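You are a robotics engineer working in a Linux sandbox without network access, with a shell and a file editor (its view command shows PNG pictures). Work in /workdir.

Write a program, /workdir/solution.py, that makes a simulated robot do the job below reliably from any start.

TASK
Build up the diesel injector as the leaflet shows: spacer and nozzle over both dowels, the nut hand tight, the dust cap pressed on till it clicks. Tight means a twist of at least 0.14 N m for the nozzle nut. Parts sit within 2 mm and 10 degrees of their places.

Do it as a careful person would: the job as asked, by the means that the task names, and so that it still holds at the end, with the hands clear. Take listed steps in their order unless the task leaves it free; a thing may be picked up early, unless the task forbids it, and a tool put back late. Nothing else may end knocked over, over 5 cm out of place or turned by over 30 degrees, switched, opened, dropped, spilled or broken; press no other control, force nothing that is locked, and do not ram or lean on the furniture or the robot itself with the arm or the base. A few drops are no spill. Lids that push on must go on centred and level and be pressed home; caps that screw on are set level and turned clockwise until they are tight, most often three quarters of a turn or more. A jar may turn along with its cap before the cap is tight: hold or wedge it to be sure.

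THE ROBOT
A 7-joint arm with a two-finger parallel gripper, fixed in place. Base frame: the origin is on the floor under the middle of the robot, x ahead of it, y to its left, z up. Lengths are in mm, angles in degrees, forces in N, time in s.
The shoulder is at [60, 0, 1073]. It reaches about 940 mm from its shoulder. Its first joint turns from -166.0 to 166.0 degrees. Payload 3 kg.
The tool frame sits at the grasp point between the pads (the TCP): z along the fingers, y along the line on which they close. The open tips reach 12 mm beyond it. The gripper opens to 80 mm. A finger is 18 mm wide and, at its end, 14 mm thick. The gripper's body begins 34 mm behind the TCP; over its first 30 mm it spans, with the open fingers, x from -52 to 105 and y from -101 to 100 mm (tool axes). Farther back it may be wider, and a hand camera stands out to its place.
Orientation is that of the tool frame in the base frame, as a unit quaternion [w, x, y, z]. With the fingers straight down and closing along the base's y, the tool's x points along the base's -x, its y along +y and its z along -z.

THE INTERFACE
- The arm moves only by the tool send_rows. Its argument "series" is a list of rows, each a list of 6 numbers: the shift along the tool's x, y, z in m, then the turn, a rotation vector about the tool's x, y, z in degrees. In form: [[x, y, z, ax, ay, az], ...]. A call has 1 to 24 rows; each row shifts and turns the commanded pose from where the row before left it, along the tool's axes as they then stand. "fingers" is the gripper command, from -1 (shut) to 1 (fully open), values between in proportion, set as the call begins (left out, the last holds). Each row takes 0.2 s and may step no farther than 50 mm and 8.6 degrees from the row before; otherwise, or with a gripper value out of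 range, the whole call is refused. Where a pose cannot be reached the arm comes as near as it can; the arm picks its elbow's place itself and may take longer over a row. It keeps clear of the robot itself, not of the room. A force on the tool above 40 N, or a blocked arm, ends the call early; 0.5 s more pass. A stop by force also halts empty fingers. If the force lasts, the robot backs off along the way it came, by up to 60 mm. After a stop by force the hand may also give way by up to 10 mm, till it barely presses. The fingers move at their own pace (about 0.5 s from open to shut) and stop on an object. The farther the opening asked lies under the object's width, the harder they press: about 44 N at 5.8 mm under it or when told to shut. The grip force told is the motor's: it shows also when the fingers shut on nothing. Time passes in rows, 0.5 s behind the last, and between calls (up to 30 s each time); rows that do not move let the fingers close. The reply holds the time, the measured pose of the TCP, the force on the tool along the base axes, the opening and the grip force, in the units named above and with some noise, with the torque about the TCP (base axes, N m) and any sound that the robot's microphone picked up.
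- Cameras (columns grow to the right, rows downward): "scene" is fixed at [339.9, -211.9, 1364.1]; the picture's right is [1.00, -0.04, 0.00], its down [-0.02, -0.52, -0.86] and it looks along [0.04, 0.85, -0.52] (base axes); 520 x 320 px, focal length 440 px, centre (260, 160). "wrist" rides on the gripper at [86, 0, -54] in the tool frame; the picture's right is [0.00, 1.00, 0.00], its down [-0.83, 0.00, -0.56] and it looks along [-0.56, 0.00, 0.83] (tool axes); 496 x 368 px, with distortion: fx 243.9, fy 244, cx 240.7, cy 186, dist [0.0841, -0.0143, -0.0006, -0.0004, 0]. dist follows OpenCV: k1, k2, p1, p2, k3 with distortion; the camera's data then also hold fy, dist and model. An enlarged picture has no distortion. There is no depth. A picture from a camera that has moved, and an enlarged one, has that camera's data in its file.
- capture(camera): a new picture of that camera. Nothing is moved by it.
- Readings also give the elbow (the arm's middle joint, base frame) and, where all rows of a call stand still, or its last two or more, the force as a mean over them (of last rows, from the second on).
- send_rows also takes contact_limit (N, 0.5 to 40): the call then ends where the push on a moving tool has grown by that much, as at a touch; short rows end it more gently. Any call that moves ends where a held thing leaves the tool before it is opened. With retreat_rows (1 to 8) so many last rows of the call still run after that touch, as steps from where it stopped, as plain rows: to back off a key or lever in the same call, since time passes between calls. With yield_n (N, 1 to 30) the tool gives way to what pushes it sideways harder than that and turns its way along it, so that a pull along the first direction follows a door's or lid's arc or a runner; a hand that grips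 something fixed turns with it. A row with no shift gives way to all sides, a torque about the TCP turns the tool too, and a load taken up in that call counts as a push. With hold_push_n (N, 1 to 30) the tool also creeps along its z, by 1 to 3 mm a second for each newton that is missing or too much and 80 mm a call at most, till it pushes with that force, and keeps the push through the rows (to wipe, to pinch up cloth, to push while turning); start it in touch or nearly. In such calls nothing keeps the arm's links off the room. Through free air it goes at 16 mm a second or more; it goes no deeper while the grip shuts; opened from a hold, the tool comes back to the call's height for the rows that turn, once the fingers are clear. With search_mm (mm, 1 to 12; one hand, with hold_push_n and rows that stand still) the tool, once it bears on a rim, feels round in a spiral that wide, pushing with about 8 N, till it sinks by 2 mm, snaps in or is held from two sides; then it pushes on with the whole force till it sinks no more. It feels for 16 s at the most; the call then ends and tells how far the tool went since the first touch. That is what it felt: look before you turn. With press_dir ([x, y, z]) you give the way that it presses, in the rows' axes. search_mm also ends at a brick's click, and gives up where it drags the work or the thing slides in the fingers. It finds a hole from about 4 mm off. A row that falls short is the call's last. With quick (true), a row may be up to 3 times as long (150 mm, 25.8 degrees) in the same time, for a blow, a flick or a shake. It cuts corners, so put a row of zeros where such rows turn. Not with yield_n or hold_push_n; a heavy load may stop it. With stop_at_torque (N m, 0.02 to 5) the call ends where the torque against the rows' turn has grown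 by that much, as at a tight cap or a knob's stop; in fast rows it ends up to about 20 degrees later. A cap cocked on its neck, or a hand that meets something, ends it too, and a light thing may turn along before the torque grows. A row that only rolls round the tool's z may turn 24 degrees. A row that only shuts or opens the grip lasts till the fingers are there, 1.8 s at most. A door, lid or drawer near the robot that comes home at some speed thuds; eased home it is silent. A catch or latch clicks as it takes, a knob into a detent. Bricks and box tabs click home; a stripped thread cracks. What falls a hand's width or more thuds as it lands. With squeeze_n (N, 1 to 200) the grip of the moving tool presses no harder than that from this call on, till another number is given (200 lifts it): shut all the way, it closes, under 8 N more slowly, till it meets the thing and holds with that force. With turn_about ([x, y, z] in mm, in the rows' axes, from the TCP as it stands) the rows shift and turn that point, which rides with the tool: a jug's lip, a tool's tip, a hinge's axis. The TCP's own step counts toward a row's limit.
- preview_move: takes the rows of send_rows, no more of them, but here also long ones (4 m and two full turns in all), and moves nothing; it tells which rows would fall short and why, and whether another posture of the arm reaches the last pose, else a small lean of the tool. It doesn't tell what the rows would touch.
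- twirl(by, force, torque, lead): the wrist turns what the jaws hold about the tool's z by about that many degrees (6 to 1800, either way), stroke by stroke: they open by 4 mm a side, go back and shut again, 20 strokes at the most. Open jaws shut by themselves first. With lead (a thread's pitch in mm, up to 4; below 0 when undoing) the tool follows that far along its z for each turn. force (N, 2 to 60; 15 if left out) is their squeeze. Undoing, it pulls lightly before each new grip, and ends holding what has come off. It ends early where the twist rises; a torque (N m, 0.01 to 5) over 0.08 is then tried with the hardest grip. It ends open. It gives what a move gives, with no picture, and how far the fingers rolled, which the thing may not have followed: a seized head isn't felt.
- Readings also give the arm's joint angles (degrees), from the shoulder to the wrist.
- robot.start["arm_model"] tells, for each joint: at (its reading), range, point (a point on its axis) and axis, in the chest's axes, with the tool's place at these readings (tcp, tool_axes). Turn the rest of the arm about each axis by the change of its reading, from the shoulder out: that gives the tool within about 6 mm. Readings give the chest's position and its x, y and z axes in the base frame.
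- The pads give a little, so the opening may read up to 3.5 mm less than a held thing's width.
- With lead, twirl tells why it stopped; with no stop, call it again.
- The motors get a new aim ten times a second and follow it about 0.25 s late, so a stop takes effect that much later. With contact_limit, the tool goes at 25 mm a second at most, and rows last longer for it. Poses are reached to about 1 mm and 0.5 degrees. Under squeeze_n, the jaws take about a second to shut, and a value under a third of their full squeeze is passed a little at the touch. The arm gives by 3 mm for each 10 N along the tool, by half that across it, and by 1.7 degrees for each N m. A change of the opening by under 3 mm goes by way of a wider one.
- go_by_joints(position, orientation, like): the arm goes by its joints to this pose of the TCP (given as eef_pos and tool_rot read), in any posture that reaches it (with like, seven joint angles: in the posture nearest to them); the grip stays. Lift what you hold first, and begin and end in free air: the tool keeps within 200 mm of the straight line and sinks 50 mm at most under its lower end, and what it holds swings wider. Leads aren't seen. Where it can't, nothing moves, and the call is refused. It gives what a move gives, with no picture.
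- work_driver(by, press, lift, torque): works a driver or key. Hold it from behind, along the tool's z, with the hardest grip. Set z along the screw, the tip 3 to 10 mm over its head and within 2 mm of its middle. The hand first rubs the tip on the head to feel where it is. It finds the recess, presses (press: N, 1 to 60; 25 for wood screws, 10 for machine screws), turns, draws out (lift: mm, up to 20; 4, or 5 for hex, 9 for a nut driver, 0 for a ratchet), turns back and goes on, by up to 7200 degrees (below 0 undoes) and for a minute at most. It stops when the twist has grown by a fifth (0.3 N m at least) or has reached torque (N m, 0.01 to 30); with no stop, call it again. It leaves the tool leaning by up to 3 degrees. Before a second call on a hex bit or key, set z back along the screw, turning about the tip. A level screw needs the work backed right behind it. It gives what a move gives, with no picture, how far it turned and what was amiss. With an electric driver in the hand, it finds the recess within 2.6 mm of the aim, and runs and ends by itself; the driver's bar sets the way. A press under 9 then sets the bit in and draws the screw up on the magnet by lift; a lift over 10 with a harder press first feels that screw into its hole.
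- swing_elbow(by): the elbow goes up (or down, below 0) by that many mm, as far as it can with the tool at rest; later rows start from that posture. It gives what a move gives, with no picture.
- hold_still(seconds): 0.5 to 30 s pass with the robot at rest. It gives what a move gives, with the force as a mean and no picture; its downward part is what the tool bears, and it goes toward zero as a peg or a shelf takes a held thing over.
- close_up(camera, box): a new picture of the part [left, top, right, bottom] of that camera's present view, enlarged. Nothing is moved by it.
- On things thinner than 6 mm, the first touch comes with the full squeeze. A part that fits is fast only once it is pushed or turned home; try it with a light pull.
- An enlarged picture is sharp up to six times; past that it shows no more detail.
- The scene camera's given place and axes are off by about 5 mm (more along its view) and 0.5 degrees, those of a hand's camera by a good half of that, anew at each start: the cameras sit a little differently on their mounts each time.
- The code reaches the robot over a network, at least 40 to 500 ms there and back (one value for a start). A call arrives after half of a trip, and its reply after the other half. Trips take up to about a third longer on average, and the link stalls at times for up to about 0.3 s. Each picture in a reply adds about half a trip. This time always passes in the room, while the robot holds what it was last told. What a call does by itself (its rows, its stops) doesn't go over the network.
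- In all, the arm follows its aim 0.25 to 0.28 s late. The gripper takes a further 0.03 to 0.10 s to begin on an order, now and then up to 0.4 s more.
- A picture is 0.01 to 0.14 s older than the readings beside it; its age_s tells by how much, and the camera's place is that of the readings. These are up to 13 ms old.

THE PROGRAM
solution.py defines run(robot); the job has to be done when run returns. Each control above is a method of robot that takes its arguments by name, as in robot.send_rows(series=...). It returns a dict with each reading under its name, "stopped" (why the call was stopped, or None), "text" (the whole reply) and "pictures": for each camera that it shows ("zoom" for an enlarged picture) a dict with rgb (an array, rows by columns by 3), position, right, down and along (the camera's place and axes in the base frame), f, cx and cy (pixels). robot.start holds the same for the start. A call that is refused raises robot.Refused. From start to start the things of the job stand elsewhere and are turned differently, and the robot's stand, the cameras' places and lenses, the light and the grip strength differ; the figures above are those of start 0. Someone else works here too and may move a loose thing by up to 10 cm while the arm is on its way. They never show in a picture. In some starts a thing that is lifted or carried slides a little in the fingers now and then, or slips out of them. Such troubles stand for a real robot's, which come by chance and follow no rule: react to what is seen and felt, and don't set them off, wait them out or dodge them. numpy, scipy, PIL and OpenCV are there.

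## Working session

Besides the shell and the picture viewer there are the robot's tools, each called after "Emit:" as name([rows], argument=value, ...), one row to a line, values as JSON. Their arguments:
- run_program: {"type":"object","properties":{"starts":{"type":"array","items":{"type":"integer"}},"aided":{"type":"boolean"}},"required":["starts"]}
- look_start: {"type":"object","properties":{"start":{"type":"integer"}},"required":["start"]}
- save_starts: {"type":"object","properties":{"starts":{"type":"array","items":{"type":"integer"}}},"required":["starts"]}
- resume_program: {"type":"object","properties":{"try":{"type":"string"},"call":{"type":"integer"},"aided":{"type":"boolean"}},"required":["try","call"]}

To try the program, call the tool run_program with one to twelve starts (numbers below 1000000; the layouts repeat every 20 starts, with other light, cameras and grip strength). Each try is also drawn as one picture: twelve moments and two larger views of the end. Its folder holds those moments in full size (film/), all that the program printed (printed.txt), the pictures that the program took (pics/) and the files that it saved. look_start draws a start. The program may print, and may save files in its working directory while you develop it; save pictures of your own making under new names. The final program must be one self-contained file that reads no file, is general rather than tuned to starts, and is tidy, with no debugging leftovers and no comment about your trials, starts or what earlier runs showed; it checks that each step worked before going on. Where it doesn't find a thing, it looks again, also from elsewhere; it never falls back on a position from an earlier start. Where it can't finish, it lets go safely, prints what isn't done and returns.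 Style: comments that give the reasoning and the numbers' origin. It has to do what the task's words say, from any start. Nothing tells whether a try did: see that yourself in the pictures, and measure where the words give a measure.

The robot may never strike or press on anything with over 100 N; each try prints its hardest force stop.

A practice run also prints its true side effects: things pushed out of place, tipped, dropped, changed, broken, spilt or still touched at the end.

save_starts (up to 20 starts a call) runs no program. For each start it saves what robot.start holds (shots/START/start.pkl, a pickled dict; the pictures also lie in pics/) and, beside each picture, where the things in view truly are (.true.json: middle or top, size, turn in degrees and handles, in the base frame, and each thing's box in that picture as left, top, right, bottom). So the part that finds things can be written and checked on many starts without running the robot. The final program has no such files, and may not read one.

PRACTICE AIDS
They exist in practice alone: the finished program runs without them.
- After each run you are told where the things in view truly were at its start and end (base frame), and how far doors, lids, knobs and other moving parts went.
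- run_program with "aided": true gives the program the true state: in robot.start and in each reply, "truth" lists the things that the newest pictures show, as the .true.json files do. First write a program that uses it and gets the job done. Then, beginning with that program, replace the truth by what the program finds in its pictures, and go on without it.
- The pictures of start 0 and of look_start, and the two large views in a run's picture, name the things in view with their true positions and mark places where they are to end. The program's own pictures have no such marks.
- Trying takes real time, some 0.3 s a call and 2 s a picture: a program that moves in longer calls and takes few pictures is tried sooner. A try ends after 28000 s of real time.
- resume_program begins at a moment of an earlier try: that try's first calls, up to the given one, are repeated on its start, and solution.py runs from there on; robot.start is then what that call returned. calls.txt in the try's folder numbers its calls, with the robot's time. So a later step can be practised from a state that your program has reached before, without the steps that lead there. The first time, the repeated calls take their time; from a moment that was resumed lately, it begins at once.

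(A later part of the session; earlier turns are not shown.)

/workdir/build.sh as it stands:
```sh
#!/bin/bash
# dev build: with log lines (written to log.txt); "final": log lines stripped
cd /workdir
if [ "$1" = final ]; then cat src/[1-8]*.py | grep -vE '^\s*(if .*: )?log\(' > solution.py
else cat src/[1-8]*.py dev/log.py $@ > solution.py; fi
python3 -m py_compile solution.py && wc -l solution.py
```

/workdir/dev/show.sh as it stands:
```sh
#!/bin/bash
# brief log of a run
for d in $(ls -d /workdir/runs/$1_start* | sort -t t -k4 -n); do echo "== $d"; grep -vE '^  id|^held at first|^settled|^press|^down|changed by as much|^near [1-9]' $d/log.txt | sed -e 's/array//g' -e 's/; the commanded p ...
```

```bash
cd /workdir && cat src/40_arm.py src/50_fixture.py src/60_bench.py
```

```text
# ---------------------------------------------------------------- the arm

ROWS_PER_CALL = 24
REST = [0.0] * 6


class Stuck(Exception):
    """The job cannot go on."""


def wrist_turn(tool):
    """How far the camera's side is turned from facing the robot.

    The last joint allows about -119 to 209, so the wrap lies in the middle of the gap.
    """
    heading = bearing(tool[:3, 1]) + 90       # the closing line stays level when the hand leans
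    return wrap(heading - bearing(tool[:3, 3]) - 180 - 45) + 45


def rows_between(start, target, count):
    """The rows that lead from start to target in count equal steps, on a straight line."""
    shift, turn = (target - start)[:3, 3] / count, turn_of(inverse(start) @ target) / count
    return [np.r_[(start @ pose(turn=k * turn))[:3, :3].T @ shift / 1000, turn].tolist()
            for k in range(count)]


def way_round(start, target):
    """The poses that lead to target with the hand turning as the last joint allows."""
    turn = (wrist_turn(target) - wrist_turn(start)
            + wrap(bearing(target[:3, 3]) - bearing(start[:3, 3])))
    if abs(turn) < 120:
        return [target]
    return [hand_down((start + target)[:3, 3] / 2, bearing(start[:3, 1]) + 90 + turn / 2), target]


class Arm:
    """Moves the tool to poses in the base frame and takes the pictures."""

    def __init__(self, robot):
        self.robot = robot
        self.state = robot.start
        self.aim = self.pose          # rows count from the commanded pose, which isn't reported
        self.lens = robot.start["pictures"]["wrist"]
        self.mount = inverse(self.pose) @ stated_frame(self.lens)
        self.mount_error = np.eye(4)
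        self.shoulder = np.add(robot.start["chest position"], robot.start["arm_model"]["point"][0])
        self.clicked = False
        self.moving = False
        self.shut = False

    @property
    def pose(self):
        w, x, y, z = self.state["tool_rot"]
        result = pose(self.state["eef_pos"])
        result[:3, :3] = Rotation.from_quat([x, y, z, w]).as_matrix()
        return result

    @property
    def opening(self):
        return self.state["grip_width"]

    @property
    def holding(self):
        return self.shut and self.opening > 3      # the thinnest part is the nozzle's 8.6 stem

    @property
    def force(self):
        return np.array(self.state["contact_force"], float)

    def call(self, control, **arguments):
        """Runs a control; returns whether it ran to its end."""
        self.state = getattr(self.robot, control)(**arguments)
        self.clicked |= any(sound in str(self.state.get("heard")) for sound in ("snap", "click"))
        self.moving = True
        if self.state["stopped"] or self.state.get("heard"): log("  >", control, self.state["time_s"], self.state["stopped"], self.state.get("heard"), self.state["contact_force"], self.opening)
        if self.state["stopped"] or control == "twirl":
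            self.aim = self.pose
        return not self.state["stopped"]

    def go(self, target, step, **options):
        """Sends the rows of a straight line; returns whether none was stopped."""
        start = self.aim
        shift = target[:3, 3] - start[:3, 3]
        turn = turn_of(inverse(start) @ target)
        count = max(1, int(np.ceil(max(length(shift) / step, length(turn) / 8))))
        rows = rows_between(start, target, count)
        for first in range(0, count, ROWS_PER_CALL):
            if not self.call("send_rows", series=rows[first:first + ROWS_PER_CALL], **options):
                if "on the row's line" in self.state["stopped"] and length(turn) < 2:
                    share = (self.pose - start)[:3, 3] @ shift / max(shift @ shift, 1e-9)
                    self.aim = moved(start, np.clip(share, 0, 1) * shift)
                return False
        self.aim = target
        return True

    def move(self, target, step=40.0, **options):
        """Goes in a straight line, at most step a row; returns whether it got there unhindered.

        The aim's orientation is known to half a degree, so a long move can end some mm off.
        """
        for tolerance in 3, 5, 5:
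            had = self.holding
            # The news that a part has left the fingers can stop the call after the one it left in.
            if not self.go(target, step, **options) and (had or "left" not in self.state["stopped"]):
                return False
            miss = (self.pose - target)[:3, 3]
            if length(miss) < tolerance + 0.5 * length(self.force):     # it gives 0.3 mm per N
                return True
            log("  off", tolerance, miss, self.state["text"].split("\n")[0] if length(miss) > 9 else "", self.state["joint angles"] if length(miss) > 9 else "")
            self.aim = moved(target, miss) if angle_between(self.pose, target) < 2 else self.pose
        return False

    def shift(self, by, **options):
        return self.move(moved(self.aim, by), **options)

    def swing(self, target):
        return all(map(self.move, way_round(self.aim, target)))

    def reaches(self, way):
        rows = [rows_between(a, b, 1)[0] for a, b in zip([self.aim] + way, way)]
        try:
            return "fall short" not in self.robot.preview_move(series=rows)["text"]
        except self.robot.Refused:
            return False

    def strain(self, tool):
        """A penalty for poses near the end of the arm's reach or of a wrist joint's range.

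        The sizes are those of the robot's arm model: the upper arm is 327 long, the forearm 393
        with its axis 12 degrees off that line, and the wrist lies 207 behind the TCP and 88 aside.
        """
        fingers, aside = tool[:3, 2], toward(bearing(tool[:3, 3] - self.shoulder))
        for _ in range(2):
            wrist = tool[:3, 3] - 207 * fingers - 88 * aside - self.shoulder
            stretch, ahead = length(wrist), toward(bearing(wrist))
            slope = np.arcsin(wrist[2] / stretch) - np.radians(12) - np.arccos(
                min(1, (393 ** 2 + stretch ** 2 - 327 ** 2) / (2 * 393 * stretch)))
            forearm = np.cos(slope) * ahead + np.sin(slope) * UP
            under = np.sin(slope) * ahead - np.cos(slope) * UP
            aside = unit(np.cross(np.cross(fingers, forearm - under), fingers))
        # The hand bends from 33 above the forearm's line to 119 under it.
        bend = bearing([fingers @ forearm, fingers @ under])
        turn = abs(wrist_turn(tool) - 45)
        return (max(0, stretch - 665) / 2 + max(0, -5 - bend, bend - 105)
                + turn / 100 + max(0, turn - 135))

    def untwist(self, target):
        """Goes to target by the joints, for when the wrist has flipped over and rows fall short."""
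        x, y, z, w = Rotation.from_matrix(target[:3, :3]).as_quat()
        try:
            self.call("go_by_joints", position=target[:3, 3].tolist(), orientation=[w, x, y, z],
                      like=self.robot.start["joint angles"])
        except self.robot.Refused:
            return
        self.aim = self.pose

    def rest(self):
        self.call("send_rows", series=[REST])
        self.moving = False

    def settle(self, target, within, **options):
        """Corrects the aim until the tool is truly within that distance of target, sideways.

        Each joint sticks and then slips by about 0.1 degrees, 1 mm at the tool, so a small
        correction may do nothing or too much. Half corrections are repeated till one lands.
        """
        if not self.move(target, **options):
            return False
        for _ in range(12):
            miss = (target - self.pose)[:3, 3]
            if length(miss[:2]) <= within:
                break
            if not self.shift(0.5 * miss * [1, 1, 0.5]):
                return False
        # The offset that has built up is what it takes to be at target: keep it from here on.
        self.aim = target
        return True

    def set_fingers(self, opening):
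        for _ in range(3):      # a stop by force halts the fingers too
            if self.call("send_rows", series=[REST], fingers=2 * opening / FULL_OPENING - 1):
                break
        self.shut = opening == 0

    def enlarge(self, *box):
        """A picture of this part of the hand camera's view, in shares of its width and height."""
        if self.moving:     # a picture is older than its readings, and the arm creeps after a move
            self.rest()
        box = np.round(np.multiply(box, self.lens["rgb"].shape[1::-1] * 2)).astype(int).tolist()
        picture = self.robot.close_up(camera="wrist", box=box)["pictures"]["zoom"]
        return View(picture, self.mount_error, (self.pose, self.opening))

    def look(self, point, width):
        """An enlarged picture of the hand camera that is about width across at point."""
        x, y, z = apply(inverse(self.pose @ self.mount @ self.mount_error), point)
        f, radial = self.lens["f"], 1 + self.lens["dist"][0] * (x * x + y * y) / z ** 2
        size = np.array(self.lens["rgb"].shape[1::-1])
        middle = (np.array([self.lens["cx"], self.lens["cy"]]) + f * radial * np.array([x, y]) / z)
        half = np.clip(f * width / z / size[0], 1 / 6, 1) / 2
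        middle = np.clip(middle / size, half, 1 - half)
        return self.enlarge(*(middle - half), *(middle + half))

# ---------------------------------------------------------------- the fixture

BENCH_GUESS = 740.0     # the usual bench height; the true one follows from the fixture
FACE_HEIGHT = 106.0     # the injector body's top face above the bench
PLATE = np.array([140.0, 100.0, 12.0])      # the fixture's plate; it is long along the dowels
REACH = 1000.0


def blue_fixture(view):
    """Roughly where the middle of the fixture's blue plate is, or None."""
    rgb = cv2.GaussianBlur(view.rgb.astype(np.float32), (0, 0), 1)
    blue = (rgb[..., 2] - rgb[..., 0]) / (rgb[..., 2] + rgb[..., 0] + 10)
    # Most of the room is grey, so the median is the camera's colour cast. The paint is 0.2 above.
    mask = cv2.morphologyEx(np.uint8(blue - np.median(blue) > 0.12), cv2.MORPH_CLOSE, disc(2))
    grey, found = rgb.mean(2), []
    for contour, blob in blobs(mask):
        outline = view.on_plane(contour, BENCH_GUESS + PLATE[2])
        middle, sides, _ = cv2.minAreaRect(np.float32(outline[:, :2]))
        miss = length(np.log(np.maximum(sorted(sides)[::-1], 1) / PLATE[:2]))
        if miss < 0.6 and length(middle) < REACH:
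            around = cv2.dilate(blob, disc(5)) > cv2.dilate(blob, disc(2))
            # Its likenesses on the leaflet lie on paper over twice as bright as the blue.
            if np.percentile(grey[around], 75) < 1.6 * np.median(grey[blob > 0]):
                found.append((miss, middle))
    return np.r_[min(found)[1], BENCH_GUESS + FACE_HEIGHT] if found else None


def mount_error_from(views, places):
    """The camera's shift on its mount that makes the places seen agree, and their one point."""
    seen = [apply(inverse(view.frame), place[:3, 3]) for view, place in zip(views, places)]
    rows = [np.c_[np.eye(3), -view.stated[:3, :3]] for view in views]
    sides = [apply(view.stated, point) for view, point in zip(views, seen)]
    # The last three equations lean weakly toward no error at all.
    x = np.linalg.lstsq(np.vstack(rows + [np.c_[np.zeros((3, 3)), 0.05 * np.eye(3)]]),
                        np.concatenate(sides + [np.zeros(3)]), rcond=None)[0]
    return pose(x[3:]), x[:3]


def measure_body(arm, spot):
    """The pose of the injector body on the fixture near spot, or None.

    The hand camera is some mm off its stated place, and the dowels allow about 1 mm. Seen with
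    the hand turned and leaning in several ways, the body tells both its own place and that error.
    It is seen where a held part will be, so what error is left is the same for both.
    """
    facing = bearing(spot) + 180
    arm.swing(hand_down([*spot[:2], max(arm.aim[2, 3], spot[2] + 200)], facing))
    arm.move(hand_down(spot + 140 * UP, facing))
    spot = blue_fixture(arm.look(spot - FACE_HEIGHT * UP, 380))
    if spot is None:
        return None
    arm.move(hand_down(spot + 60 * UP, facing))
    view = arm.look(spot, 80)
    guesses = [turned for place in depths_of(upright(spot), view, 25)
               for turned in turns_of(BODY, place, 20)]
    _, body = locate(BODY, view, guesses, 18, (4, 4, 4, 0, 0, 5))
    score, body = locate_turn(BODY, view, body, (4, 4, 4, 0, 0, 3))
    if score < THERE:
        return None
    views, places = [], []
    for turn, lean in (0, 0), (0, 25), (0, -20), (-70, 0), (50, 0), (140, 0):
        arm.swing(hand_down(body[:3, 3], facing + turn, lean) @ pose(-28 * UP))
        view = arm.look(body[:3, 3] + 5 * UP, 56)
        score, place = locate(BODY, view, depths_of(body, view, 10), 14, (4, 4, 4, 0, 0, 2))
        if score > THERE:
            views.append(view)
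            places.append(place)
    if len(views) < 5:
        return None
    arm.mount_error, middle = mount_error_from(views, places)
    yaw = yaw_of(body) + np.median([wrap(yaw_of(place) - yaw_of(body)) for place in places])
    log("LS", middle, round(yaw, 1), arm.mount_error[:3, 3], len(views), max(length(apply(v.stated @ arm.mount_error @ inverse(v.frame), p[:3, 3]) - middle) for v, p in zip(views, places)))
    return upright(middle, yaw)


def find_body(arm):
    """The pose of the injector body. The hand camera helps out if the scene camera misses it."""
    def views():
        yield View(arm.robot.start["pictures"]["scene"])
        yield View(arm.robot.capture(camera="scene")["pictures"]["scene"])
        ahead = bearing(arm.aim[:3, 3])
        for heading in ahead, (ahead + 45) / 2, 45, 0, -45:
            arm.swing(hand_down(500 * toward(heading) + (BENCH_GUESS + 380) * UP, heading + 180))
            yield arm.enlarge(0, 0, 1, 1)

    for view in views():
        spot = blue_fixture(view)
        body = None if spot is None else measure_body(arm, spot)
        if body is not None:
            return body
        arm.shift(max(0, BENCH_GUESS + 380 - arm.aim[2, 3]) * UP)
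    raise Stuck("the injector body was not found")


# ---------------------------------------------------------------- the bench

TRAY = np.array([170.0, 120.0, 12.0])
TRAY_FLOOR = 4.0
LEAFLET = np.array([420.0, 297.0])      # an A3 sheet on a stand
LEAFLET_LEAN = 25.0                     # from upright, away from its front edge
PLAN_CELL = 2.0
PLAN_HALF = np.array([330.0, 560.0])    # how far from the injector the bench is searched
FRONT_EDGE = -245.0                     # the bench ends 215 to 235 in front of the injector


def grid(*spans, step=5.0):
    """Points that fill a box, a rectangle or a line, given as (low, high) along x, y and z."""
    axes = [np.linspace(low, high, int(np.ceil((high - low) / step)) + 1) for low, high in spans]
    return np.stack(np.meshgrid(*axes, indexing="ij"), -1).reshape(-1, 3)


def outside(size, points):
    """How far the points are outside a rectangle of this size around the origin."""
    return (np.abs(points[..., :2]) - size[:2] / 2).max(-1)


def bottom_of(shape, place):
    return apply(place, shape.points)[:, 2].min()


def tray_pattern(points):
    distance = outside(TRAY, points)
    return -np.sign(distance) * (-12 < distance) * (distance < 8)


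def leaflet_pattern(points):
    distance = np.maximum(-points[..., 0], np.abs(points[..., 1]) - LEAFLET[0] / 2)
    return -np.sign(distance) * (np.abs(distance) < 8) * (points[..., 0] < 25)


def hand_boxes(opening):
    """The hand as boxes that run back without end: (least x, most x, half width, front z)."""
    return np.array([
        (-10, 10, opening / 2 + 15, 12), (-11, 11, opening / 2 + 27, -12),      # fingers
        (-20, 20, 103, -34), (-30, 30, 103, -70), (-54, 0, 14, -47),            # body
        (0, 100, 14, -52), (0, 113, 14, -70), (0, 45, 9, -22),      # camera and its line of sight
        (-46, 46, 95, -115), (-140, 140, 130, -180)])                           # wrist


class Bench:
    """What stands on the bench around the injector.

    Its frame has the origin on the bench under the injector, x away from the robot and y along
    the fixture's plate.
    """

    def __init__(self, body):
        self.body = body
        away = bearing(body[:3, 3])
        self.frame = upright(body[:3, 3] - FACE_HEIGHT * UP,
                             away + wrap(yaw_of(body) + 90 - away, 180))
        self.height = self.frame[2, 3]
        self.trays = []
        self.leaflet = np.zeros((0, 3))     # points on its sheet
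        self.loose = {}                     # where each loose part was last seen
        self.built = DOWEL_HEIGHT           # how far the injector now rises over the body's face

    @property
    def fixture(self):
        """Points on each piece of the fixture and the injector. It may stand either way round."""
        x, y, z = PLATE[1] / 2, PLATE[0] / 2, PLATE[2]
        bolts = [grid((-7, 7), (-7, 7), (z + 5, z + 5)) + (37 * i, 57 * j, 0)
                 for i, j in product((-1, 1), repeat=2)]
        return [apply(self.frame, points) for points in bolts + [
            grid((-x, x), (-y, y), (z, z)),
            grid((-20, 20), (-32, 32), (z + 4, 66)),        # jaws
            grid((-8, 8), (-38, 38), (31, 47)),             # their screw
            grid((-30, 30), (-3, 3), (75, 85)),             # the injector's brass stub
            grid((-13, 13), (-13, 13), (66, FACE_HEIGHT + self.built))]]

    def white_things(self, view, height, pattern, reach, yaws):
        """The poses at which a pattern of white (1) and dark (-1) lies at this height."""
        def cells(half):
            spans = [(-side, side) for side in PLAN_CELL * np.ceil(half / PLAN_CELL)]
            return grid(*spans, (height, height), step=PLAN_CELL).reshape(
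                *np.int32(2 * np.ceil(half / PLAN_CELL) + 1), 3)

        grey = view.smooth.mean(2)
        dark, white = np.percentile(grey, (40, 92))     # most of the picture is dark bench
        level = np.float32(np.clip(6 * (grey - dark) / (white - dark) - 2.5, -1, 1))
        points = apply(self.frame, cells(PLAN_HALF))
        plan = cv2.remap(level, np.float32(view.project(points)), None, cv2.INTER_LINEAR)
        around = cells(np.array([reach, reach]))
        kernels = [np.float32(pattern(apply(upright(0, -yaw), around))) for yaw in yaws]
        scores = np.array([cv2.filter2D(plan, -1, kernel / np.abs(kernel).sum(),
                                        borderType=cv2.BORDER_CONSTANT) for kernel in kernels])
        best = scores.max(0)
        peaks = np.argwhere((best > 0.55) & (best == cv2.dilate(best, np.ones((51, 51)))))
        return [upright(points[i, j] - height * UP, yaw_of(self.frame) + yaws[scores[:, i, j].argmax()])
                for i, j in sorted(peaks, key=lambda peak: -best[tuple(peak)])]

    def map(self, view):
        """Finds the trays and the leaflet in a picture of the whole bench."""
        self.trays = self.white_things(view, TRAY[2], tray_pattern, 116, np.arange(0, 180, 3))
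        for edge in self.white_things(view, 0, leaflet_pattern, 220, np.arange(-30, 31, 1.5))[:1]:
            half = LEAFLET[0] / 2
            self.leaflet = apply(edge @ pose(turn=(0, LEAFLET_LEAN, 0)),
                                 grid((0, 0), (-half, half), (0, LEAFLET[1]), step=8))

    def floor(self, point):
        """The height of what a part at this point stands on."""
        if outside(PLATE[1::-1], apply(inverse(self.frame), point)) < 0:
            return self.height + PLATE[2]
        in_tray = any(outside(TRAY, apply(inverse(tray), point)) < 0 for tray in self.trays)
        return self.height + TRAY_FLOOR * in_tray

    def obstacles(self, but=None):
        """Points on all that stands on the bench, but for one part and what it rests on."""
        x, y, z = TRAY[0] / 2, TRAY[1] / 2, TRAY[2]
        rim = grid((-x, x), (-y, y), (z, z), step=3)
        rim = rim[outside(TRAY, rim) > -4]
        points = np.vstack([*self.fixture, self.leaflet, *(apply(tray, rim) for tray in self.trays),
                            *(apply(place, part.shape.points)
                              for part, place in self.loose.items() if part is not but)])
        floor = bottom_of(but.shape, self.loose[but]) if but in self.loose else self.height
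        return points[points[:, 2] > floor + 2]

    def clearance(self, obstacles, tool, opening):
        """How far the hand is from hitting something; there is none if it is down on the bench."""
        low, high, half, front = hand_boxes(opening).T
        corners = np.c_[np.r_[low, high], np.zeros(2 * len(low)), np.r_[front, front]]
        # Only the fingertips are meant to come near the bench.
        if apply(tool, corners[corners[:, 2] < 0])[:, 2].min() < self.height + 3:
            return -np.inf
        x, y, z = apply(inverse(tool), obstacles).T[..., None]
        return np.maximum(np.maximum(low - x, x - high), np.maximum(abs(y) - half, z - front)).min()

    def spots(self, view):
        """Where something small with edges all round lies, as (promise, point)."""
        def covered(points):
            return cv2.dilate(view.covered(points), disc(4)) > 0

        field = view.field * np.minimum(view.slope / (3 * view.faint), 1)[..., None] ** 2
        if len(self.leaflet):
            field[covered(self.leaflet)] = 0        # it has pictures of the parts
        sigma = 9 * view.f / length(view.on_plane(view.size / 2, self.height) - view.eye)
        # Along a straight edge the directions add up; round a part they cancel.
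        promise = (cv2.GaussianBlur(length(field), (0, 0), sigma)
                   - length(cv2.GaussianBlur(field, (0, 0), sigma)))
        fixture = np.any([covered(points) for points in self.fixture], 0)
        corners = [apply(tray, grid(*((-side / 2, side / 2) for side in TRAY[:2]), (12, 12), step=200))
                   for tray in self.trays]
        for i, j in np.argwhere((promise > 0.15) & (promise == cv2.dilate(promise, disc(sigma)))):
            point = view.on_plane(np.array([j, i]), self.height + 12)
            plan = apply(inverse(self.frame), point)
            if outside(2 * PLAN_HALF, plan) < 0 and plan[0] > FRONT_EDGE:
                clutter = fixture[i, j] or any(length(c - point).min() < 22 for c in corners)
                yield promise[i, j] * (0.3 if clutter else 1), point
```

```bash
cd /workdir && cat src/65_finding.py src/68_grips.py
```

```text
# ---------------------------------------------------------------- telling the loose parts apart

STANDING = (3, 3, 1.5, 0, 0, 5)     # how far a fit may shift and turn a part that stands
LYING = (3, 3, 2, 6, 6, 6)
Sight = namedtuple("Sight", "score part place")


def lowered(shape, place, floor):
    """The place moved up or down till the part touches the floor."""
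    return moved(place, (floor - bottom_of(shape, place)) * UP)


def middle_of(part, place):
    return apply(place, part.shape.height / 2 * UP)


def lies(place):
    return 30 < tilt_of(place) < 150


def freedom(place):
    return LYING if lies(place) else STANDING


def standing(part):
    yield turns_of(part.shape, np.eye(4), 30)


def on_side(part, tilts):
    rolls = (0, 30) if part is NUT_PART else (0,)
    return [upright(0, heading) @ pose(turn=(0, tilt + part.slope, 0)) @ pose(turn=(0, 0, roll))
            for heading, tilt, roll in product(range(0, 360, 10), tilts, rolls)]


def fallen(part):
    if part in (NUT_PART, CAP_PART):    # the nozzle can't stand on its tip; the spacer has no up
        yield turns_of(part.shape, pose(turn=(180, 0, 0)), 30)
    yield on_side(part, [90])


def propped(part):
    """With one end on a tray's rim or on the fixture's plate."""
    yield on_side(part, [50, 70] if part is SPACER_PART else [70, 110])


def sights(bench, view, point, reach, parts, postures):
    """The two best ways in which one of the parts, in one of these postures, fits near point."""
    def on_floor(part, place, near):
        """The place put on the floor there, with its middle on the ray through near."""
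        place = lowered(part.shape, place, bench.floor(near))
        middle = middle_of(part, place)
        return moved(place, view.on_plane(view.project(near), middle[2]) - middle)

    rough = []
    for part in parts:
        for turned in postures(part):
            guesses = [on_floor(part, place, point) for place in turned]
            score, place = locate(part.shape, view, guesses, reach, freedom(turned[0]), slack=1,
                                  tries=2 + len(guesses) // 36)
            rough.append(Sight(score, part, place))
    for _, part, place in sorted(rough, key=lambda sight: -sight.score)[:2]:
        # Its own floor may be another than that of the point at which the search began.
        place = on_floor(part, place, middle_of(part, place))
        score, place = locate_turn(part.shape, view, place, freedom(place), reach=3)
        yield Sight(score, part, place)


def identify(bench, view, point, reach, parts, may_have_fallen):
    """What rests near point: the believable sights, best first."""
    found = list(sights(bench, view, point, reach, parts, standing))
    for postures in fallen, propped:
        if max(sight.score for sight in found) < CLEAR:
            found += sights(bench, view, point, reach, may_have_fallen, postures)
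    log("  id", point.round(), [(round(s, 2), p.name, round(tilt_of(q))) for s, p, q in found])
    return sorted((sight for sight in found if sight.score > SEEN), key=lambda sight: -sight.score)


def assign(seen):
    """The best choice of one sight for each part, no two of them in the same place.

    From straight above the nozzle looks like the spacer, but the spacer never like the nozzle.
    """
    def apart(choice):
        return all(length(middle_of(a.part, a.place) - middle_of(b.part, b.place)) > 17
                   for a, b in combinations(choice, 2))

    ranked = sorted(seen, key=lambda sight: -sight.score)
    options = [[sight for sight in ranked if sight.part is part][:4] + [None] for part in PARTS]
    choices = ([sight for sight in choice if sight] for choice in product(*options))
    best = max(filter(apart, choices), key=lambda choice: sum(sight.score for sight in choice))
    return {sight.part: sight.place for sight in best}


# ---------------------------------------------------------------- ways to take a part

# The hand can lean this far before its camera (below 0) or its other side meets the bench:
PICK_LEANS = (-33, 48)      # with the fingertips down at the bench
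PLACE_LEANS = (-35, 52)     # and with them on the upper half of a part that stands
GAP = 12.0                  # by how much the fingers open wider than the part

# A penalty of 1 weighs as much as 1 mm less room around the hand.
Grip = namedtuple("Grip", "tool opening penalty")
Hold = namedtuple("Hold", "point heading lean width shallowest penalty")


def tips_over(tool, floor):
    """The tool pose, raised if need be to keep the fingertips 1.2 above the floor."""
    lowest = apply(tool, [(side * FINGER_HALF, 0, FINGERTIP) for side in (-1, 1)])[:, 2].min()
    return moved(tool, max(0, floor + 1.2 - lowest) * UP)


def holds_standing(part, place):
    shallowest = place[2, 3] + min(part.shape.height - 6, 13)
    for turn in range(30, 360, 60) if part is NUT_PART else range(0, 360, 10):
        # The fingers hide the nozzle's holes, unless one is in front or they hold it high up.
        hidden = part is NOZZLE_PART and abs(wrap(turn, 180)) > 25
        for lean in 0, -12, 12, -24, 24:
            yield Hold(place[:3, 3] + (part.grip + 6 * hidden) * UP, yaw_of(place) + turn, lean,
                       part.width, shallowest, abs(lean) / 2 + 5 * hidden)


def holds_upside_down(part, place):
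    """The hand can't turn it over in one go, so it is first laid on its side."""
    middle = middle_of(part, place)
    for turn, lean in product(range(0, 360, 30), (PICK_LEANS[0], 0, 25, PICK_LEANS[1])):
        yield Hold(middle, yaw_of(place) + turn, lean, 2 * part.shape.radius, middle[2],
                   (50 - abs(lean)) / 10)


def holds_lying(part, place):
    """To stand it up the hand takes it leaning over its top end, and then leans the other way.

    Any other hold only serves to get it out of a tight spot.
    """
    shape, top = part.shape, bearing(place[:3, 2])
    for along, lean in product({part.handle, *np.linspace(0, shape.height, 5)},
                               (*PICK_LEANS, -25, -15, -1, 1, 15, 30, 40)):
        left = max(0, tilt_of(place) - abs(lean) - abs(PLACE_LEANS[lean < 0]))
        stands = left < part.steady and 0 <= along - part.handle < 8
        point = apply(place, along * UP)
        yield Hold(point, top + 180 * (lean > 0), lean, 2 * shape.radius, point[2] - 3,
                   left / 3 + along - part.handle if stands else 18 + abs(lean) / 20)
    middle = middle_of(part, place)
    for side, lean in product((-90, 90), (-25, 0, 20, 40)):      # by its two ends
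        yield Hold(middle, top + side, lean, shape.height, middle[2] + 3 - part.slope,
                   20 + abs(lean) / 20)


def grips(part, place):
    """The ways to take a part as it rests, each with a penalty for what makes it worse."""
    holds = (holds_lying if lies(place) else
             holds_upside_down if tilt_of(place) > 90 else holds_standing)
    floor, ways = bottom_of(part.shape, place), list(holds(part, place))
    if part is SPACER_PART and lies(place):     # either end may become its top
        ways += holds(part, place @ pose(part.shape.height * UP, (180, 0, 0)))
    for point, heading, lean, width, shallowest, penalty in ways:
        tool = tips_over(hand_down(point, heading, lean), floor)
        yield Grip(tool, width + GAP, penalty)
        # Where room is short the fingers open less, and keep to one side or stay higher up.
        yield Grip(tool, width + GAP / 2, penalty + 4)
        for side in -4, 4:
            yield Grip(moved(tool, side * toward(heading)), width + GAP / 2, penalty + 9)
        yield Grip(tips_over(tool, shallowest), width + GAP / 2, penalty + 12)
```

```bash
cd /workdir && cat src/70_job.py
```

```text
# ---------------------------------------------------------------- the job

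IN_HAND = (3, 1, 3, 1, 4, 4)        # a fit's freedom in the tool's axes: the pads fix y and roll
ON_AXIS = (0.15, 0.15, 2, 0.5, 0.5, 5)      # that of a part that is down on the injector
CAUGHT = (1, 1, 2, 3, 3, 5)                 # and of one that has caught on the way
TOUCH = 6.0                         # N; well above the noise, and harmless to everything here
PUSH = 10.0                         # N; enough for a chamfer to shift the hand by 1 mm
# From these places in the bench's frame, and headings, the hand camera looks the bench over.
VIEWPOINTS = ((-140, 0, 180), (-140, 300, 180), (-140, -300, 180), (0, 80, 90), (0, -80, 270),
              (-60, 200, 150), (-60, -200, 210))
VIEWPOINT_HEIGHT = 360.0
CARRYING_STEP = 20.0                # a row; 100 mm/s, so that a part that slips isn't flung
NUT_PITCH = 1.5
NUT_TORQUE = 0.25                   # N m; 0.14 is asked for, and the reading is good to about 0.03
# Where a part that has caught on an edge is aimed next; the chamfers take in about 1 mm.
NUDGES = (0, 0), (0, 0), (0.7, 0), (-0.7, 0), (0, 0.7), (0, -0.7)


class Job:
    def __init__(self, arm, body):
        self.arm = arm
        self.body = body
        self.bench = Bench(body)
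        self.todo = list(PARTS)
        self.held = None        # the pose of the held part in the tool's frame
        self.misses = []        # the grips that came to nothing

    # ------------------------------------------------------------ getting about

    def route(self, target):
        """Up, across and down, no higher than it takes to clear everything by 15."""
        start, bench = self.arm.aim, self.bench
        hanging = max(0, length(self.held[:3, 3]) - FINGERTIP) if self.arm.holding else 0
        lowest = min(max(start[2, 3], target[2, 3]), bench.height + 220)
        obstacles = bench.obstacles()
        for height in lowest + np.array([0, 20, 45, 80, 130, 190]):
            up, over = (moved(end, max(0, height - end[2, 3]) * UP) for end in (start, target))
            way = [up] + way_round(up, over)
            samples = (moved(a, share * (b - a)[:3, 3]) @ pose(turn=share * turn_of(inverse(a) @ b))
                       for a, b in zip(way, way[1:]) for share in np.linspace(0, 1, 24))
            if height > bench.height + 220 or all(
                    bench.clearance(obstacles, tool, 50) > 15 + hanging for tool in samples):
                break
        return way + [target]

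    def travel(self, target):
        """Goes to target over everything; returns whether it got there with what it held."""
        arm, had = self.arm, self.arm.holding
        for point in self.route(target):
            if length((point - arm.aim)[:3, 3]) > 0.5 or angle_between(point, arm.aim) > 0.3:
                if not arm.move(point, CARRYING_STEP if had else 40) or arm.holding != had:
                    return False
        return True

    def choose(self, options, part):
        """The best grip in reach, or None. The first 4 mm of room count sixfold."""
        obstacles, rated = self.bench.obstacles(but=part), []
        for grip in options:
            room = self.bench.clearance(obstacles, grip.tool, grip.opening)
            if room > -4:       # the hand's boxes are a little large, and a light part gives way
                failures = sum(difference(grip.tool, miss) < 20 for miss in self.misses)
                rated.append((5 * min(room, 4) + min(room, 12) - grip.penalty - 10 * failures
                              - self.arm.strain(grip.tool), grip))
        tried = []
        for merit, grip in sorted(rated, key=lambda entry: -entry[0]):
            if len(tried) < 16 and all(difference(grip.tool, tool) > 9 for tool in tried):
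                if self.arm.reaches(self.route(grip.tool)):
                    log("choose", round(self.bench.clearance(obstacles, grip.tool, grip.opening), 1), round(merit, 1), "wrist", round(wrist_turn(grip.tool)), "lean", round(np.degrees(np.arcsin(grip.tool[2, 0]))), "open", round(grip.opening), "pen", round(grip.penalty, 1), "strain", round(self.arm.strain(grip.tool), 1), "rank", len(tried))
                    return grip
                tried.append(grip.tool)
        log("choose: none", len(rated), len(tried))
        return None

    # ------------------------------------------------------------ finding loose parts

    def places_to_look(self):
        """Where the parts were last seen, and then whatever might be one."""
        yield from [middle_of(part, place) for part, place in self.bench.loose.items()]
        # Four tiles, enlarged twice, cover the part of the view that is free of the fingers.
        spots = [spot for left in (0, 0.48) for top in (0, 0.16)
                 for spot in self.bench.spots(self.arm.enlarge(left, top, left + 0.52, top + 0.52))]
        yield from [point for _, point in sorted(spots, key=lambda spot: -spot[0])[:80]]

    def look_over(self, viewpoint, seen):
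        """Looks the bench over from one place and adds to seen till no part is missing."""
        arm, bench, done = self.arm, self.bench, []
        x, y, heading = viewpoint
        target = bench.frame @ hand_down((x, y, VIEWPOINT_HEIGHT), heading)
        if not self.travel(target):
            if arm.pose[2, 3] < bench.height + 200:
                return
            arm.untwist(target)
        arm.set_fingers(FULL_OPENING)       # out of the way of the leaflet's front edge
        if viewpoint is VIEWPOINTS[0] and difference(arm.pose, target) < 30:
            bench.map(arm.enlarge(0, 0, 1, 1))
        for point in self.places_to_look():
            if any(length((point - other)[:2]) < 20 for other in done):
                continue
            view = arm.look(point, 90)
            missing = [part for part in self.todo if part not in assign(seen)]
            found = identify(bench, view, point, 22, self.todo, missing)
            seen += found
            done += [view.on_plane(view.project(middle_of(part, place)), point[2])
                     for _, part, place in found] or [point]
            if len(assign(seen)) == len(self.todo):
                return

    def survey(self):
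        """Finds the loose parts anew, from as many places as it takes."""
        seen, first = [], len(self.misses) // 2
        for k in range(len(VIEWPOINTS)):
            self.look_over(VIEWPOINTS[(first + k) % len(VIEWPOINTS)], seen)
            if len(assign(seen)) == len(self.todo):
                break
        self.bench.loose = assign(seen)
        log("survey", self.arm.state["time_s"], k, [(p.name, middle_of(p, q).round().tolist(), round(tilt_of(q))) for p, q in self.bench.loose.items()])

    # ------------------------------------------------------------ taking and putting down

    def pick(self, part, planned):
        """Goes for a loose part with about the planned grip; returns whether it has it."""
        arm, shape, place = self.arm, part.shape, self.bench.loose[part]
        before = middle_of(part, place)

        def grip():
            wanted = moved(planned.tool, middle_of(part, place) - before)
            return min(grips(part, place), key=lambda way: difference(way.tool, wanted)
                       + 10 * abs(way.opening - planned.opening)).tool

        arm.set_fingers(planned.opening)
        if not self.travel(moved(planned.tool, 55 * UP)):
            return False
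        # Someone may have moved it meanwhile; then the room around it has to be checked anew.
        above = arm.look(before, 60 + shape.height)
        found = identify(self.bench, above, before, 12, self.todo, [part])
        log("above", [(round(s, 2), p.name, middle_of(p, q) - before) for s, p, q in found])
        if not found or found[0].part is not part or lies(found[0].place) != lies(place):
            return False
        place = found[0].place
        tool = grip()
        if length((tool - planned.tool)[:3, 3]) > 12 or angle_between(tool, planned.tool) > 31:
            return False
        if not arm.settle(moved(tool, 12 * UP), 1, contact_limit=TOUCH):
            return False
        # A second look from lower down fixes its height, and shows that it is still there.
        near = arm.look(middle_of(part, place), 30 + shape.height)
        score, seen = locate(shape, near, [place], 6, freedom(place))
        log("near", round(score, 2), (seen - place)[:3, 3])
        if score < SEEN or length((seen - place)[:3, 3]) > 3:
            return False
        place = fit(shape, [above, near], seen, freedom(place))
        return self.close_on(place, grip())

    def close_on(self, place, grip):
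        """Comes down the last bit and grips; returns whether the part is between the fingers."""
        arm = self.arm
        arm.move(grip, step=4, contact_limit=TOUCH)
        if arm.pose[2, 3] > grip[2, 3] + 2.5:
            return False
        arm.set_fingers(0)
        self.held = inverse(arm.pose) @ place
        log("grip", np.round(arm.state["joint angles"]).astype(int)[3:], arm.opening, self.held[:3, 3], "at", place[:3, 3], round(yaw_of(place), 1), round(tilt_of(place)))
        return arm.holding

    def look_at_held(self, part):
        """Measures anew how the part sits between the fingers; returns whether it was seen."""
        arm, shape = self.arm, part.shape
        if not arm.holding:
            return False
        axes, expected = arm.pose[:3, :3], arm.pose @ self.held
        view = arm.look(middle_of(part, expected), 30 + 1.2 * shape.height)
        score, place = locate(shape, view, [expected], 1.5, IN_HAND, axes)
        log("held at first", round(score, 2))
        if score < CLEAR:      # it may have slid or tipped between the pads
            guesses = [guess for tip in range(-24, 25, 6)
                       for guess in depths_of(arm.pose @ pose(turn=(0, tip, 0)) @ self.held, view, 12)]
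            better, other = locate(shape, view, guesses, 12, IN_HAND, axes, slack=0.6, tries=4)
            place = other if better > score else place
        score, place = locate_turn(shape, view, place, IN_HAND, axes)
        log("held", round(score, 2), (inverse(arm.pose) @ place)[:3, 3], turn_of(inverse(arm.pose) @ place @ inverse(self.held)))
        if score > THERE:
            self.held = inverse(arm.pose) @ place
        return score > THERE

    def free_spot(self):
        """A place on the bare bench, near the hand, with room for it to lean every way."""
        arm, bench = self.arm, self.bench
        spots = apply(bench.frame, grid((-130, 40), (-420, 420), (0, 0), step=12))
        spots = spots[[bench.floor(spot) == bench.height for spot in spots]]
        obstacles = bench.obstacles()
        tall = obstacles[obstacles[:, 2] > bench.height + 20]
        # The hand's body passes over the trays, but not over what is taller.
        room = np.minimum(KDTree(obstacles[:, :2]).query(spots[:, :2])[0],
                          KDTree(tall[:, :2]).query(spots[:, :2])[0] - 60)
        awkward = np.maximum(0, np.abs(length((spots - arm.shoulder)[:, :2]) - 520) - 50)
        return spots[np.argmax(np.minimum(room, 60) - awkward / 3
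                               - length(spots - arm.aim[:3, 3]) / 25)]

    def ways_to_put_down(self, part):
        """The poses that set the held part down on a free spot: best upright, else lying."""
        arm, floor, spot = self.arm, self.bench.height, self.free_spot()
        for turn, lean in product(range(0, 360, 20), range(-41, 60, 3)):
            place = hand_down(spot, bearing(arm.aim[:3, 1]) + 90 + turn, lean) @ self.held
            place = lowered(part.shape, moved(place, spot - middle_of(part, place)), floor)
            tilt = abs(wrap(tilt_of(place), 180 if part is SPACER_PART else 360))
            penalty = max(0, tilt - 8) / 2 if tilt < part.steady else 30 + abs(tilt - 90) / 3
            yield Grip(tips_over(place @ inverse(self.held), floor),
                       max(part.width, arm.opening) + GAP,
                       penalty + abs(lean) / 20 + abs(wrap(turn)) / 40)

    def put_down(self, part):
        arm = self.arm
        for _ in range(4):
            way = self.choose(self.ways_to_put_down(part), part)
            if way is None:
                break
            if self.travel(moved(way.tool, 30 * UP)):
                log("put down", np.round(arm.state["joint angles"]).astype(int)[3:], way.tool[:3, 3], tilt_of(way.tool @ self.held))
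                arm.move(moved(way.tool, -1 * UP), step=4, contact_limit=3)
                self.bench.loose[part] = arm.pose @ self.held
                self.let_go(part)
            if not arm.holding:
                return
            self.misses.append(way.tool)
        raise Stuck(f"there is no way to put the {part.name} down")

    def let_go(self, part):
        arm = self.arm
        arm.set_fingers(max(part.width, arm.opening if arm.shut else 0) + GAP)
        arm.shift(55 * UP)

    def fetch(self, part):
        """Takes a part from the bench; returns whether the fingers now hold it upright."""
        self.survey()
        if part not in self.bench.loose:
            raise Stuck(f"the {part.name} was not found")
        grip = self.choose(grips(part, self.bench.loose[part]), part)
        if grip is None:
            raise Stuck(f"the fingers can't get at the {part.name}")
        if not self.pick(part, grip):
            self.misses.append(grip.tool)
            return False
        del self.bench.loose[part]
        if tilt_of(self.arm.pose @ self.held) > 30:
            self.put_down(part)
        return self.arm.holding

    # ------------------------------------------------------------ at the injector

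    def on_injector(self, part):
        """The pose of the part if it is on the injector's axis, at whatever height; else None."""
        arm, shape, home = self.arm, part.shape, part.home
        for turn in 0, 50:
            heading = bearing(arm.aim[:3, 1]) + 90 - turn * np.sign(wrist_turn(arm.aim) - 45)
            arm.swing(hand_down(self.body[:3, 3] + (max(home + shape.height, 48) + 30) * UP, heading))
            for top, spread in (home + 8, ON_AXIS), (self.bench.built, CAUGHT):
                view = arm.look(self.body[:3, 3] + (home + top + shape.height) / 2 * UP,
                                35 + 1.2 * shape.height + top - home)
                guesses = [guess for height in np.arange(home, max(top, home + 8) + 1, 2)
                           for guess in turns_of(shape, moved(self.body, height * UP), 20)]
                _, place = locate(shape, view, guesses, 1.5, spread)
                score, place = locate_turn(shape, view, place, spread)
                log("on injector", part.name, round(score, 2), (place - self.body)[:3, 3], round(tilt_of(place), 1), round(wrap(yaw_of(place) - yaw_of(self.body), shape.period or 1), 1))
                if score > THERE and length((place - self.body)[:2, 3]) < 4:
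                    return place
        return None

    def grip_on_injector(self, part, place):
        """Goes over the part on the injector and returns the tool pose that takes it."""
        arm = self.arm
        place = moved(place, (self.body - place)[:3, 3] * [1, 1, 0])
        grip = min(grips(part, place), key=lambda way: way.penalty + arm.strain(way.tool)).tool
        arm.swing(moved(grip, (arm.aim - grip)[2, 3] * UP))
        arm.settle(moved(grip, 2 * UP), 0.4, contact_limit=TOUCH)
        return grip

    def seated(self, part):
        """The tool poses that put the held part on its seat: two over the dowels, else any."""
        step = 180 if part.shape.period == 180 else 2
        return [moved(self.body, part.seat * UP, (0, 0, turn)) @ inverse(self.held)
                for turn in range(0, 360, step)]

    def line_up(self, part):
        """The tool pose that seats the part as it is now held, or None if it isn't seen.

        It is measured in the posture in which it goes on: the arm's own errors vary with that.
        """
        arm = self.arm
        for _ in range(3):
            if not self.look_at_held(part):
                return None
            target = min(self.seated(part), key=lambda tool: angle_between(tool, arm.aim))
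            if length((target - arm.aim)[:2, 3]) + angle_between(target, arm.aim) / 4 < 3:
                break
            arm.move(moved(target, (self.bench.built - part.seat + 12) * UP))
        return target

    def slide_on(self, part):
        """Carries the held part over and lowers it onto its seat; returns whether it is there."""
        arm = self.arm
        target = min(self.seated(part),
                     key=lambda tool: arm.strain(tool) + angle_between(tool, arm.aim) / 200)
        # With 22 to spare it clears the injector even if it has slid down in the fingers.
        if not self.travel(moved(target, (self.bench.built - part.seat + 22) * UP)):
            return False
        for x, y in NUDGES:
            target = self.line_up(part)
            if target is None:
                return False
            if arm.settle(moved(target, (x, y, part.entry - part.seat + 3)), 0.3, contact_limit=TOUCH):
                log("settled", (arm.pose - arm.aim)[:3, 3])
                arm.move(moved(target, (x, y, -5)), step=2, contact_limit=PUSH)
                log("down", (arm.pose - target)[:3, 3], arm.force)
            self.look_at_held(part)
            if not arm.holding:
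                return False
            height = (arm.pose @ self.held - self.body)[2, 3] - part.seat
            log("height", round(height, 2))
            if height < (2.5 if part is NUT_PART else 1.2):
                return True
            arm.shift((self.bench.built - part.seat + 12 - height) * UP)
        return False

    def screw_down(self, nut):
        """Turns the nut clockwise; returns whether the twist rose to the torque."""
        arm = self.arm
        # 2 higher than for carrying, the fingertips stay off the skirt while they follow it down.
        self.grip_on_injector(NUT_PART, nut)
        for _ in range(3):      # the thread is four turns long
            arm.call("twirl", by=1080, force=20, torque=NUT_TORQUE, lead=NUT_PITCH)
            log("twirl", arm.state["time_s"], arm.pose[:3, 3], arm.state["stopped"])
            if arm.state["stopped"]:
                break
        return "torque asked for" in arm.state["text"]

    def press_cap(self):
        """Pushes the held cap down till it clicks, with 30 N at the most; returns whether it did."""
        arm, start = self.arm, self.arm.aim
        for _ in range(12):
            if arm.clicked or arm.force[2] > 30:
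                break
            arm.shift(-1.5 * UP)
            log("press", (arm.pose - start)[:3, 3], arm.force)
        arm.move(moved(start, 1 * UP))
        return arm.clicked

    def finish(self, part):
        """Brings a part that is on the injector home; returns False if it isn't on it."""
        arm = self.arm
        fast = part in (SPACER_PART, NOZZLE_PART)       # these two only have to be all the way down
        for _ in range(6):
            if part is CAP_PART:
                fast = self.press_cap() if arm.holding else arm.clicked
            self.let_go(part)
            place = self.on_injector(part)
            if place is None:
                return False
            height = (place - self.body)[2, 3]
            if fast and height < part.home + 1.5:
                return True
            if part is NUT_PART and height < part.seat + 2.5:
                fast = self.screw_down(place)
            elif self.close_on(place, self.grip_on_injector(part, place)):
                if not self.slide_on(part) and arm.holding:
                    self.put_down(part)
                    return False
        raise Stuck(f"the {part.name} is on the injector but not home")

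    def mount(self, part):
        """Finds a part and puts it on the injector, starting afresh when something goes wrong."""
        arm, self.misses = self.arm, []
        for _ in range(16):
            if self.fetch(part):
                arm.clicked = False
                if not self.slide_on(part) and arm.holding:
                    self.put_down(part)
                # If it left the fingers over the injector, it may have dropped onto it.
                elif length((arm.pose - self.body)[:2, 3]) < 25 and self.finish(part):
                    return
        raise Stuck(f"the {part.name} could not be put on")

    def do(self):
        while self.todo:
            part = self.todo[0]
            self.mount(part)
            log("DONE", part.name, self.arm.state["time_s"])
            self.bench.built = max(self.bench.built, part.home + part.shape.height)
            self.todo.remove(part)

    def withdraw(self):
        """Puts down what the fingers still hold and takes the hand clear of everything."""
        arm = self.arm
        if arm.holding:     # no free place could be reached, so it goes straight down till it rests
            arm.shift((self.bench.height + FINGERTIP - arm.aim[2, 3]) * UP, step=5, contact_limit=3)
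            self.let_go(self.todo[0])
        arm.shift(max(0, self.bench.height + 280 - arm.aim[2, 3]) * UP)


def run(robot):
    arm, job = Arm(robot), None
    try:
        job = Job(arm, find_body(arm))
        job.do()
    except (Stuck, robot.Refused) as reason:
        names = ", ".join(part.name for part in (job.todo if job else PARTS))
        print(f"Stopped: {reason}. Not done: {names}.")
    if job:
        job.withdraw()
```

```bash
cd /workdir && ./build.sh && cp -r src dev/src_v3 && cat dev/log.py dev/brief.sh dev/drop.py
```

```text
1492 solution.py


np.set_printoptions(suppress=True, precision=2, linewidth=250, legacy="1.25")
_LOG = open("log.txt", "w")
def log(*a):
    print(*a, file=_LOG, flush=True)
#!/bin/bash
/workdir/dev/show.sh $1 ${2:-150} | grep -vE '^LS|^DONE|^twirl|^  > twirl|snap|^height -?0\.[0-9]|^held [1-9]|^held 0\.[7-9]|^on injector [a-z ]*(0\.[89]|1\.)|^  off 3' | sed -e "s/'//g" -e 's/\.0,/,/g' -e 's/\.0\]/]/g' -e 's/  */ /g' -e 's/ rank 0//'

# development only: each part is let fall once, to exercise the recovery
_slide_on=Job.slide_on; _dropped=[]
def _slide(self,part):
    if part in _dropped: return _slide_on(self,part)
    _dropped.append(part); arm=self.arm
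    rng=np.random.default_rng(int(arm.state["time_s"]*10))
    B=self.bench.frame
    spot=apply(B,(rng.uniform(-70,70),rng.choice([-1,1])*rng.uniform(70,230),0))
    self.travel(hand_down(spot+rng.uniform(70,100)*UP,bearing(spot)+180+rng.uniform(-40,100),0)@pose(turn=(rng.uniform(-15,15),rng.uniform(25,45),0)))
    arm.set_fingers(50); log("DROPPED",part.name,arm.pose[:3,3])
    return False
Job.slide_on=_slide
```

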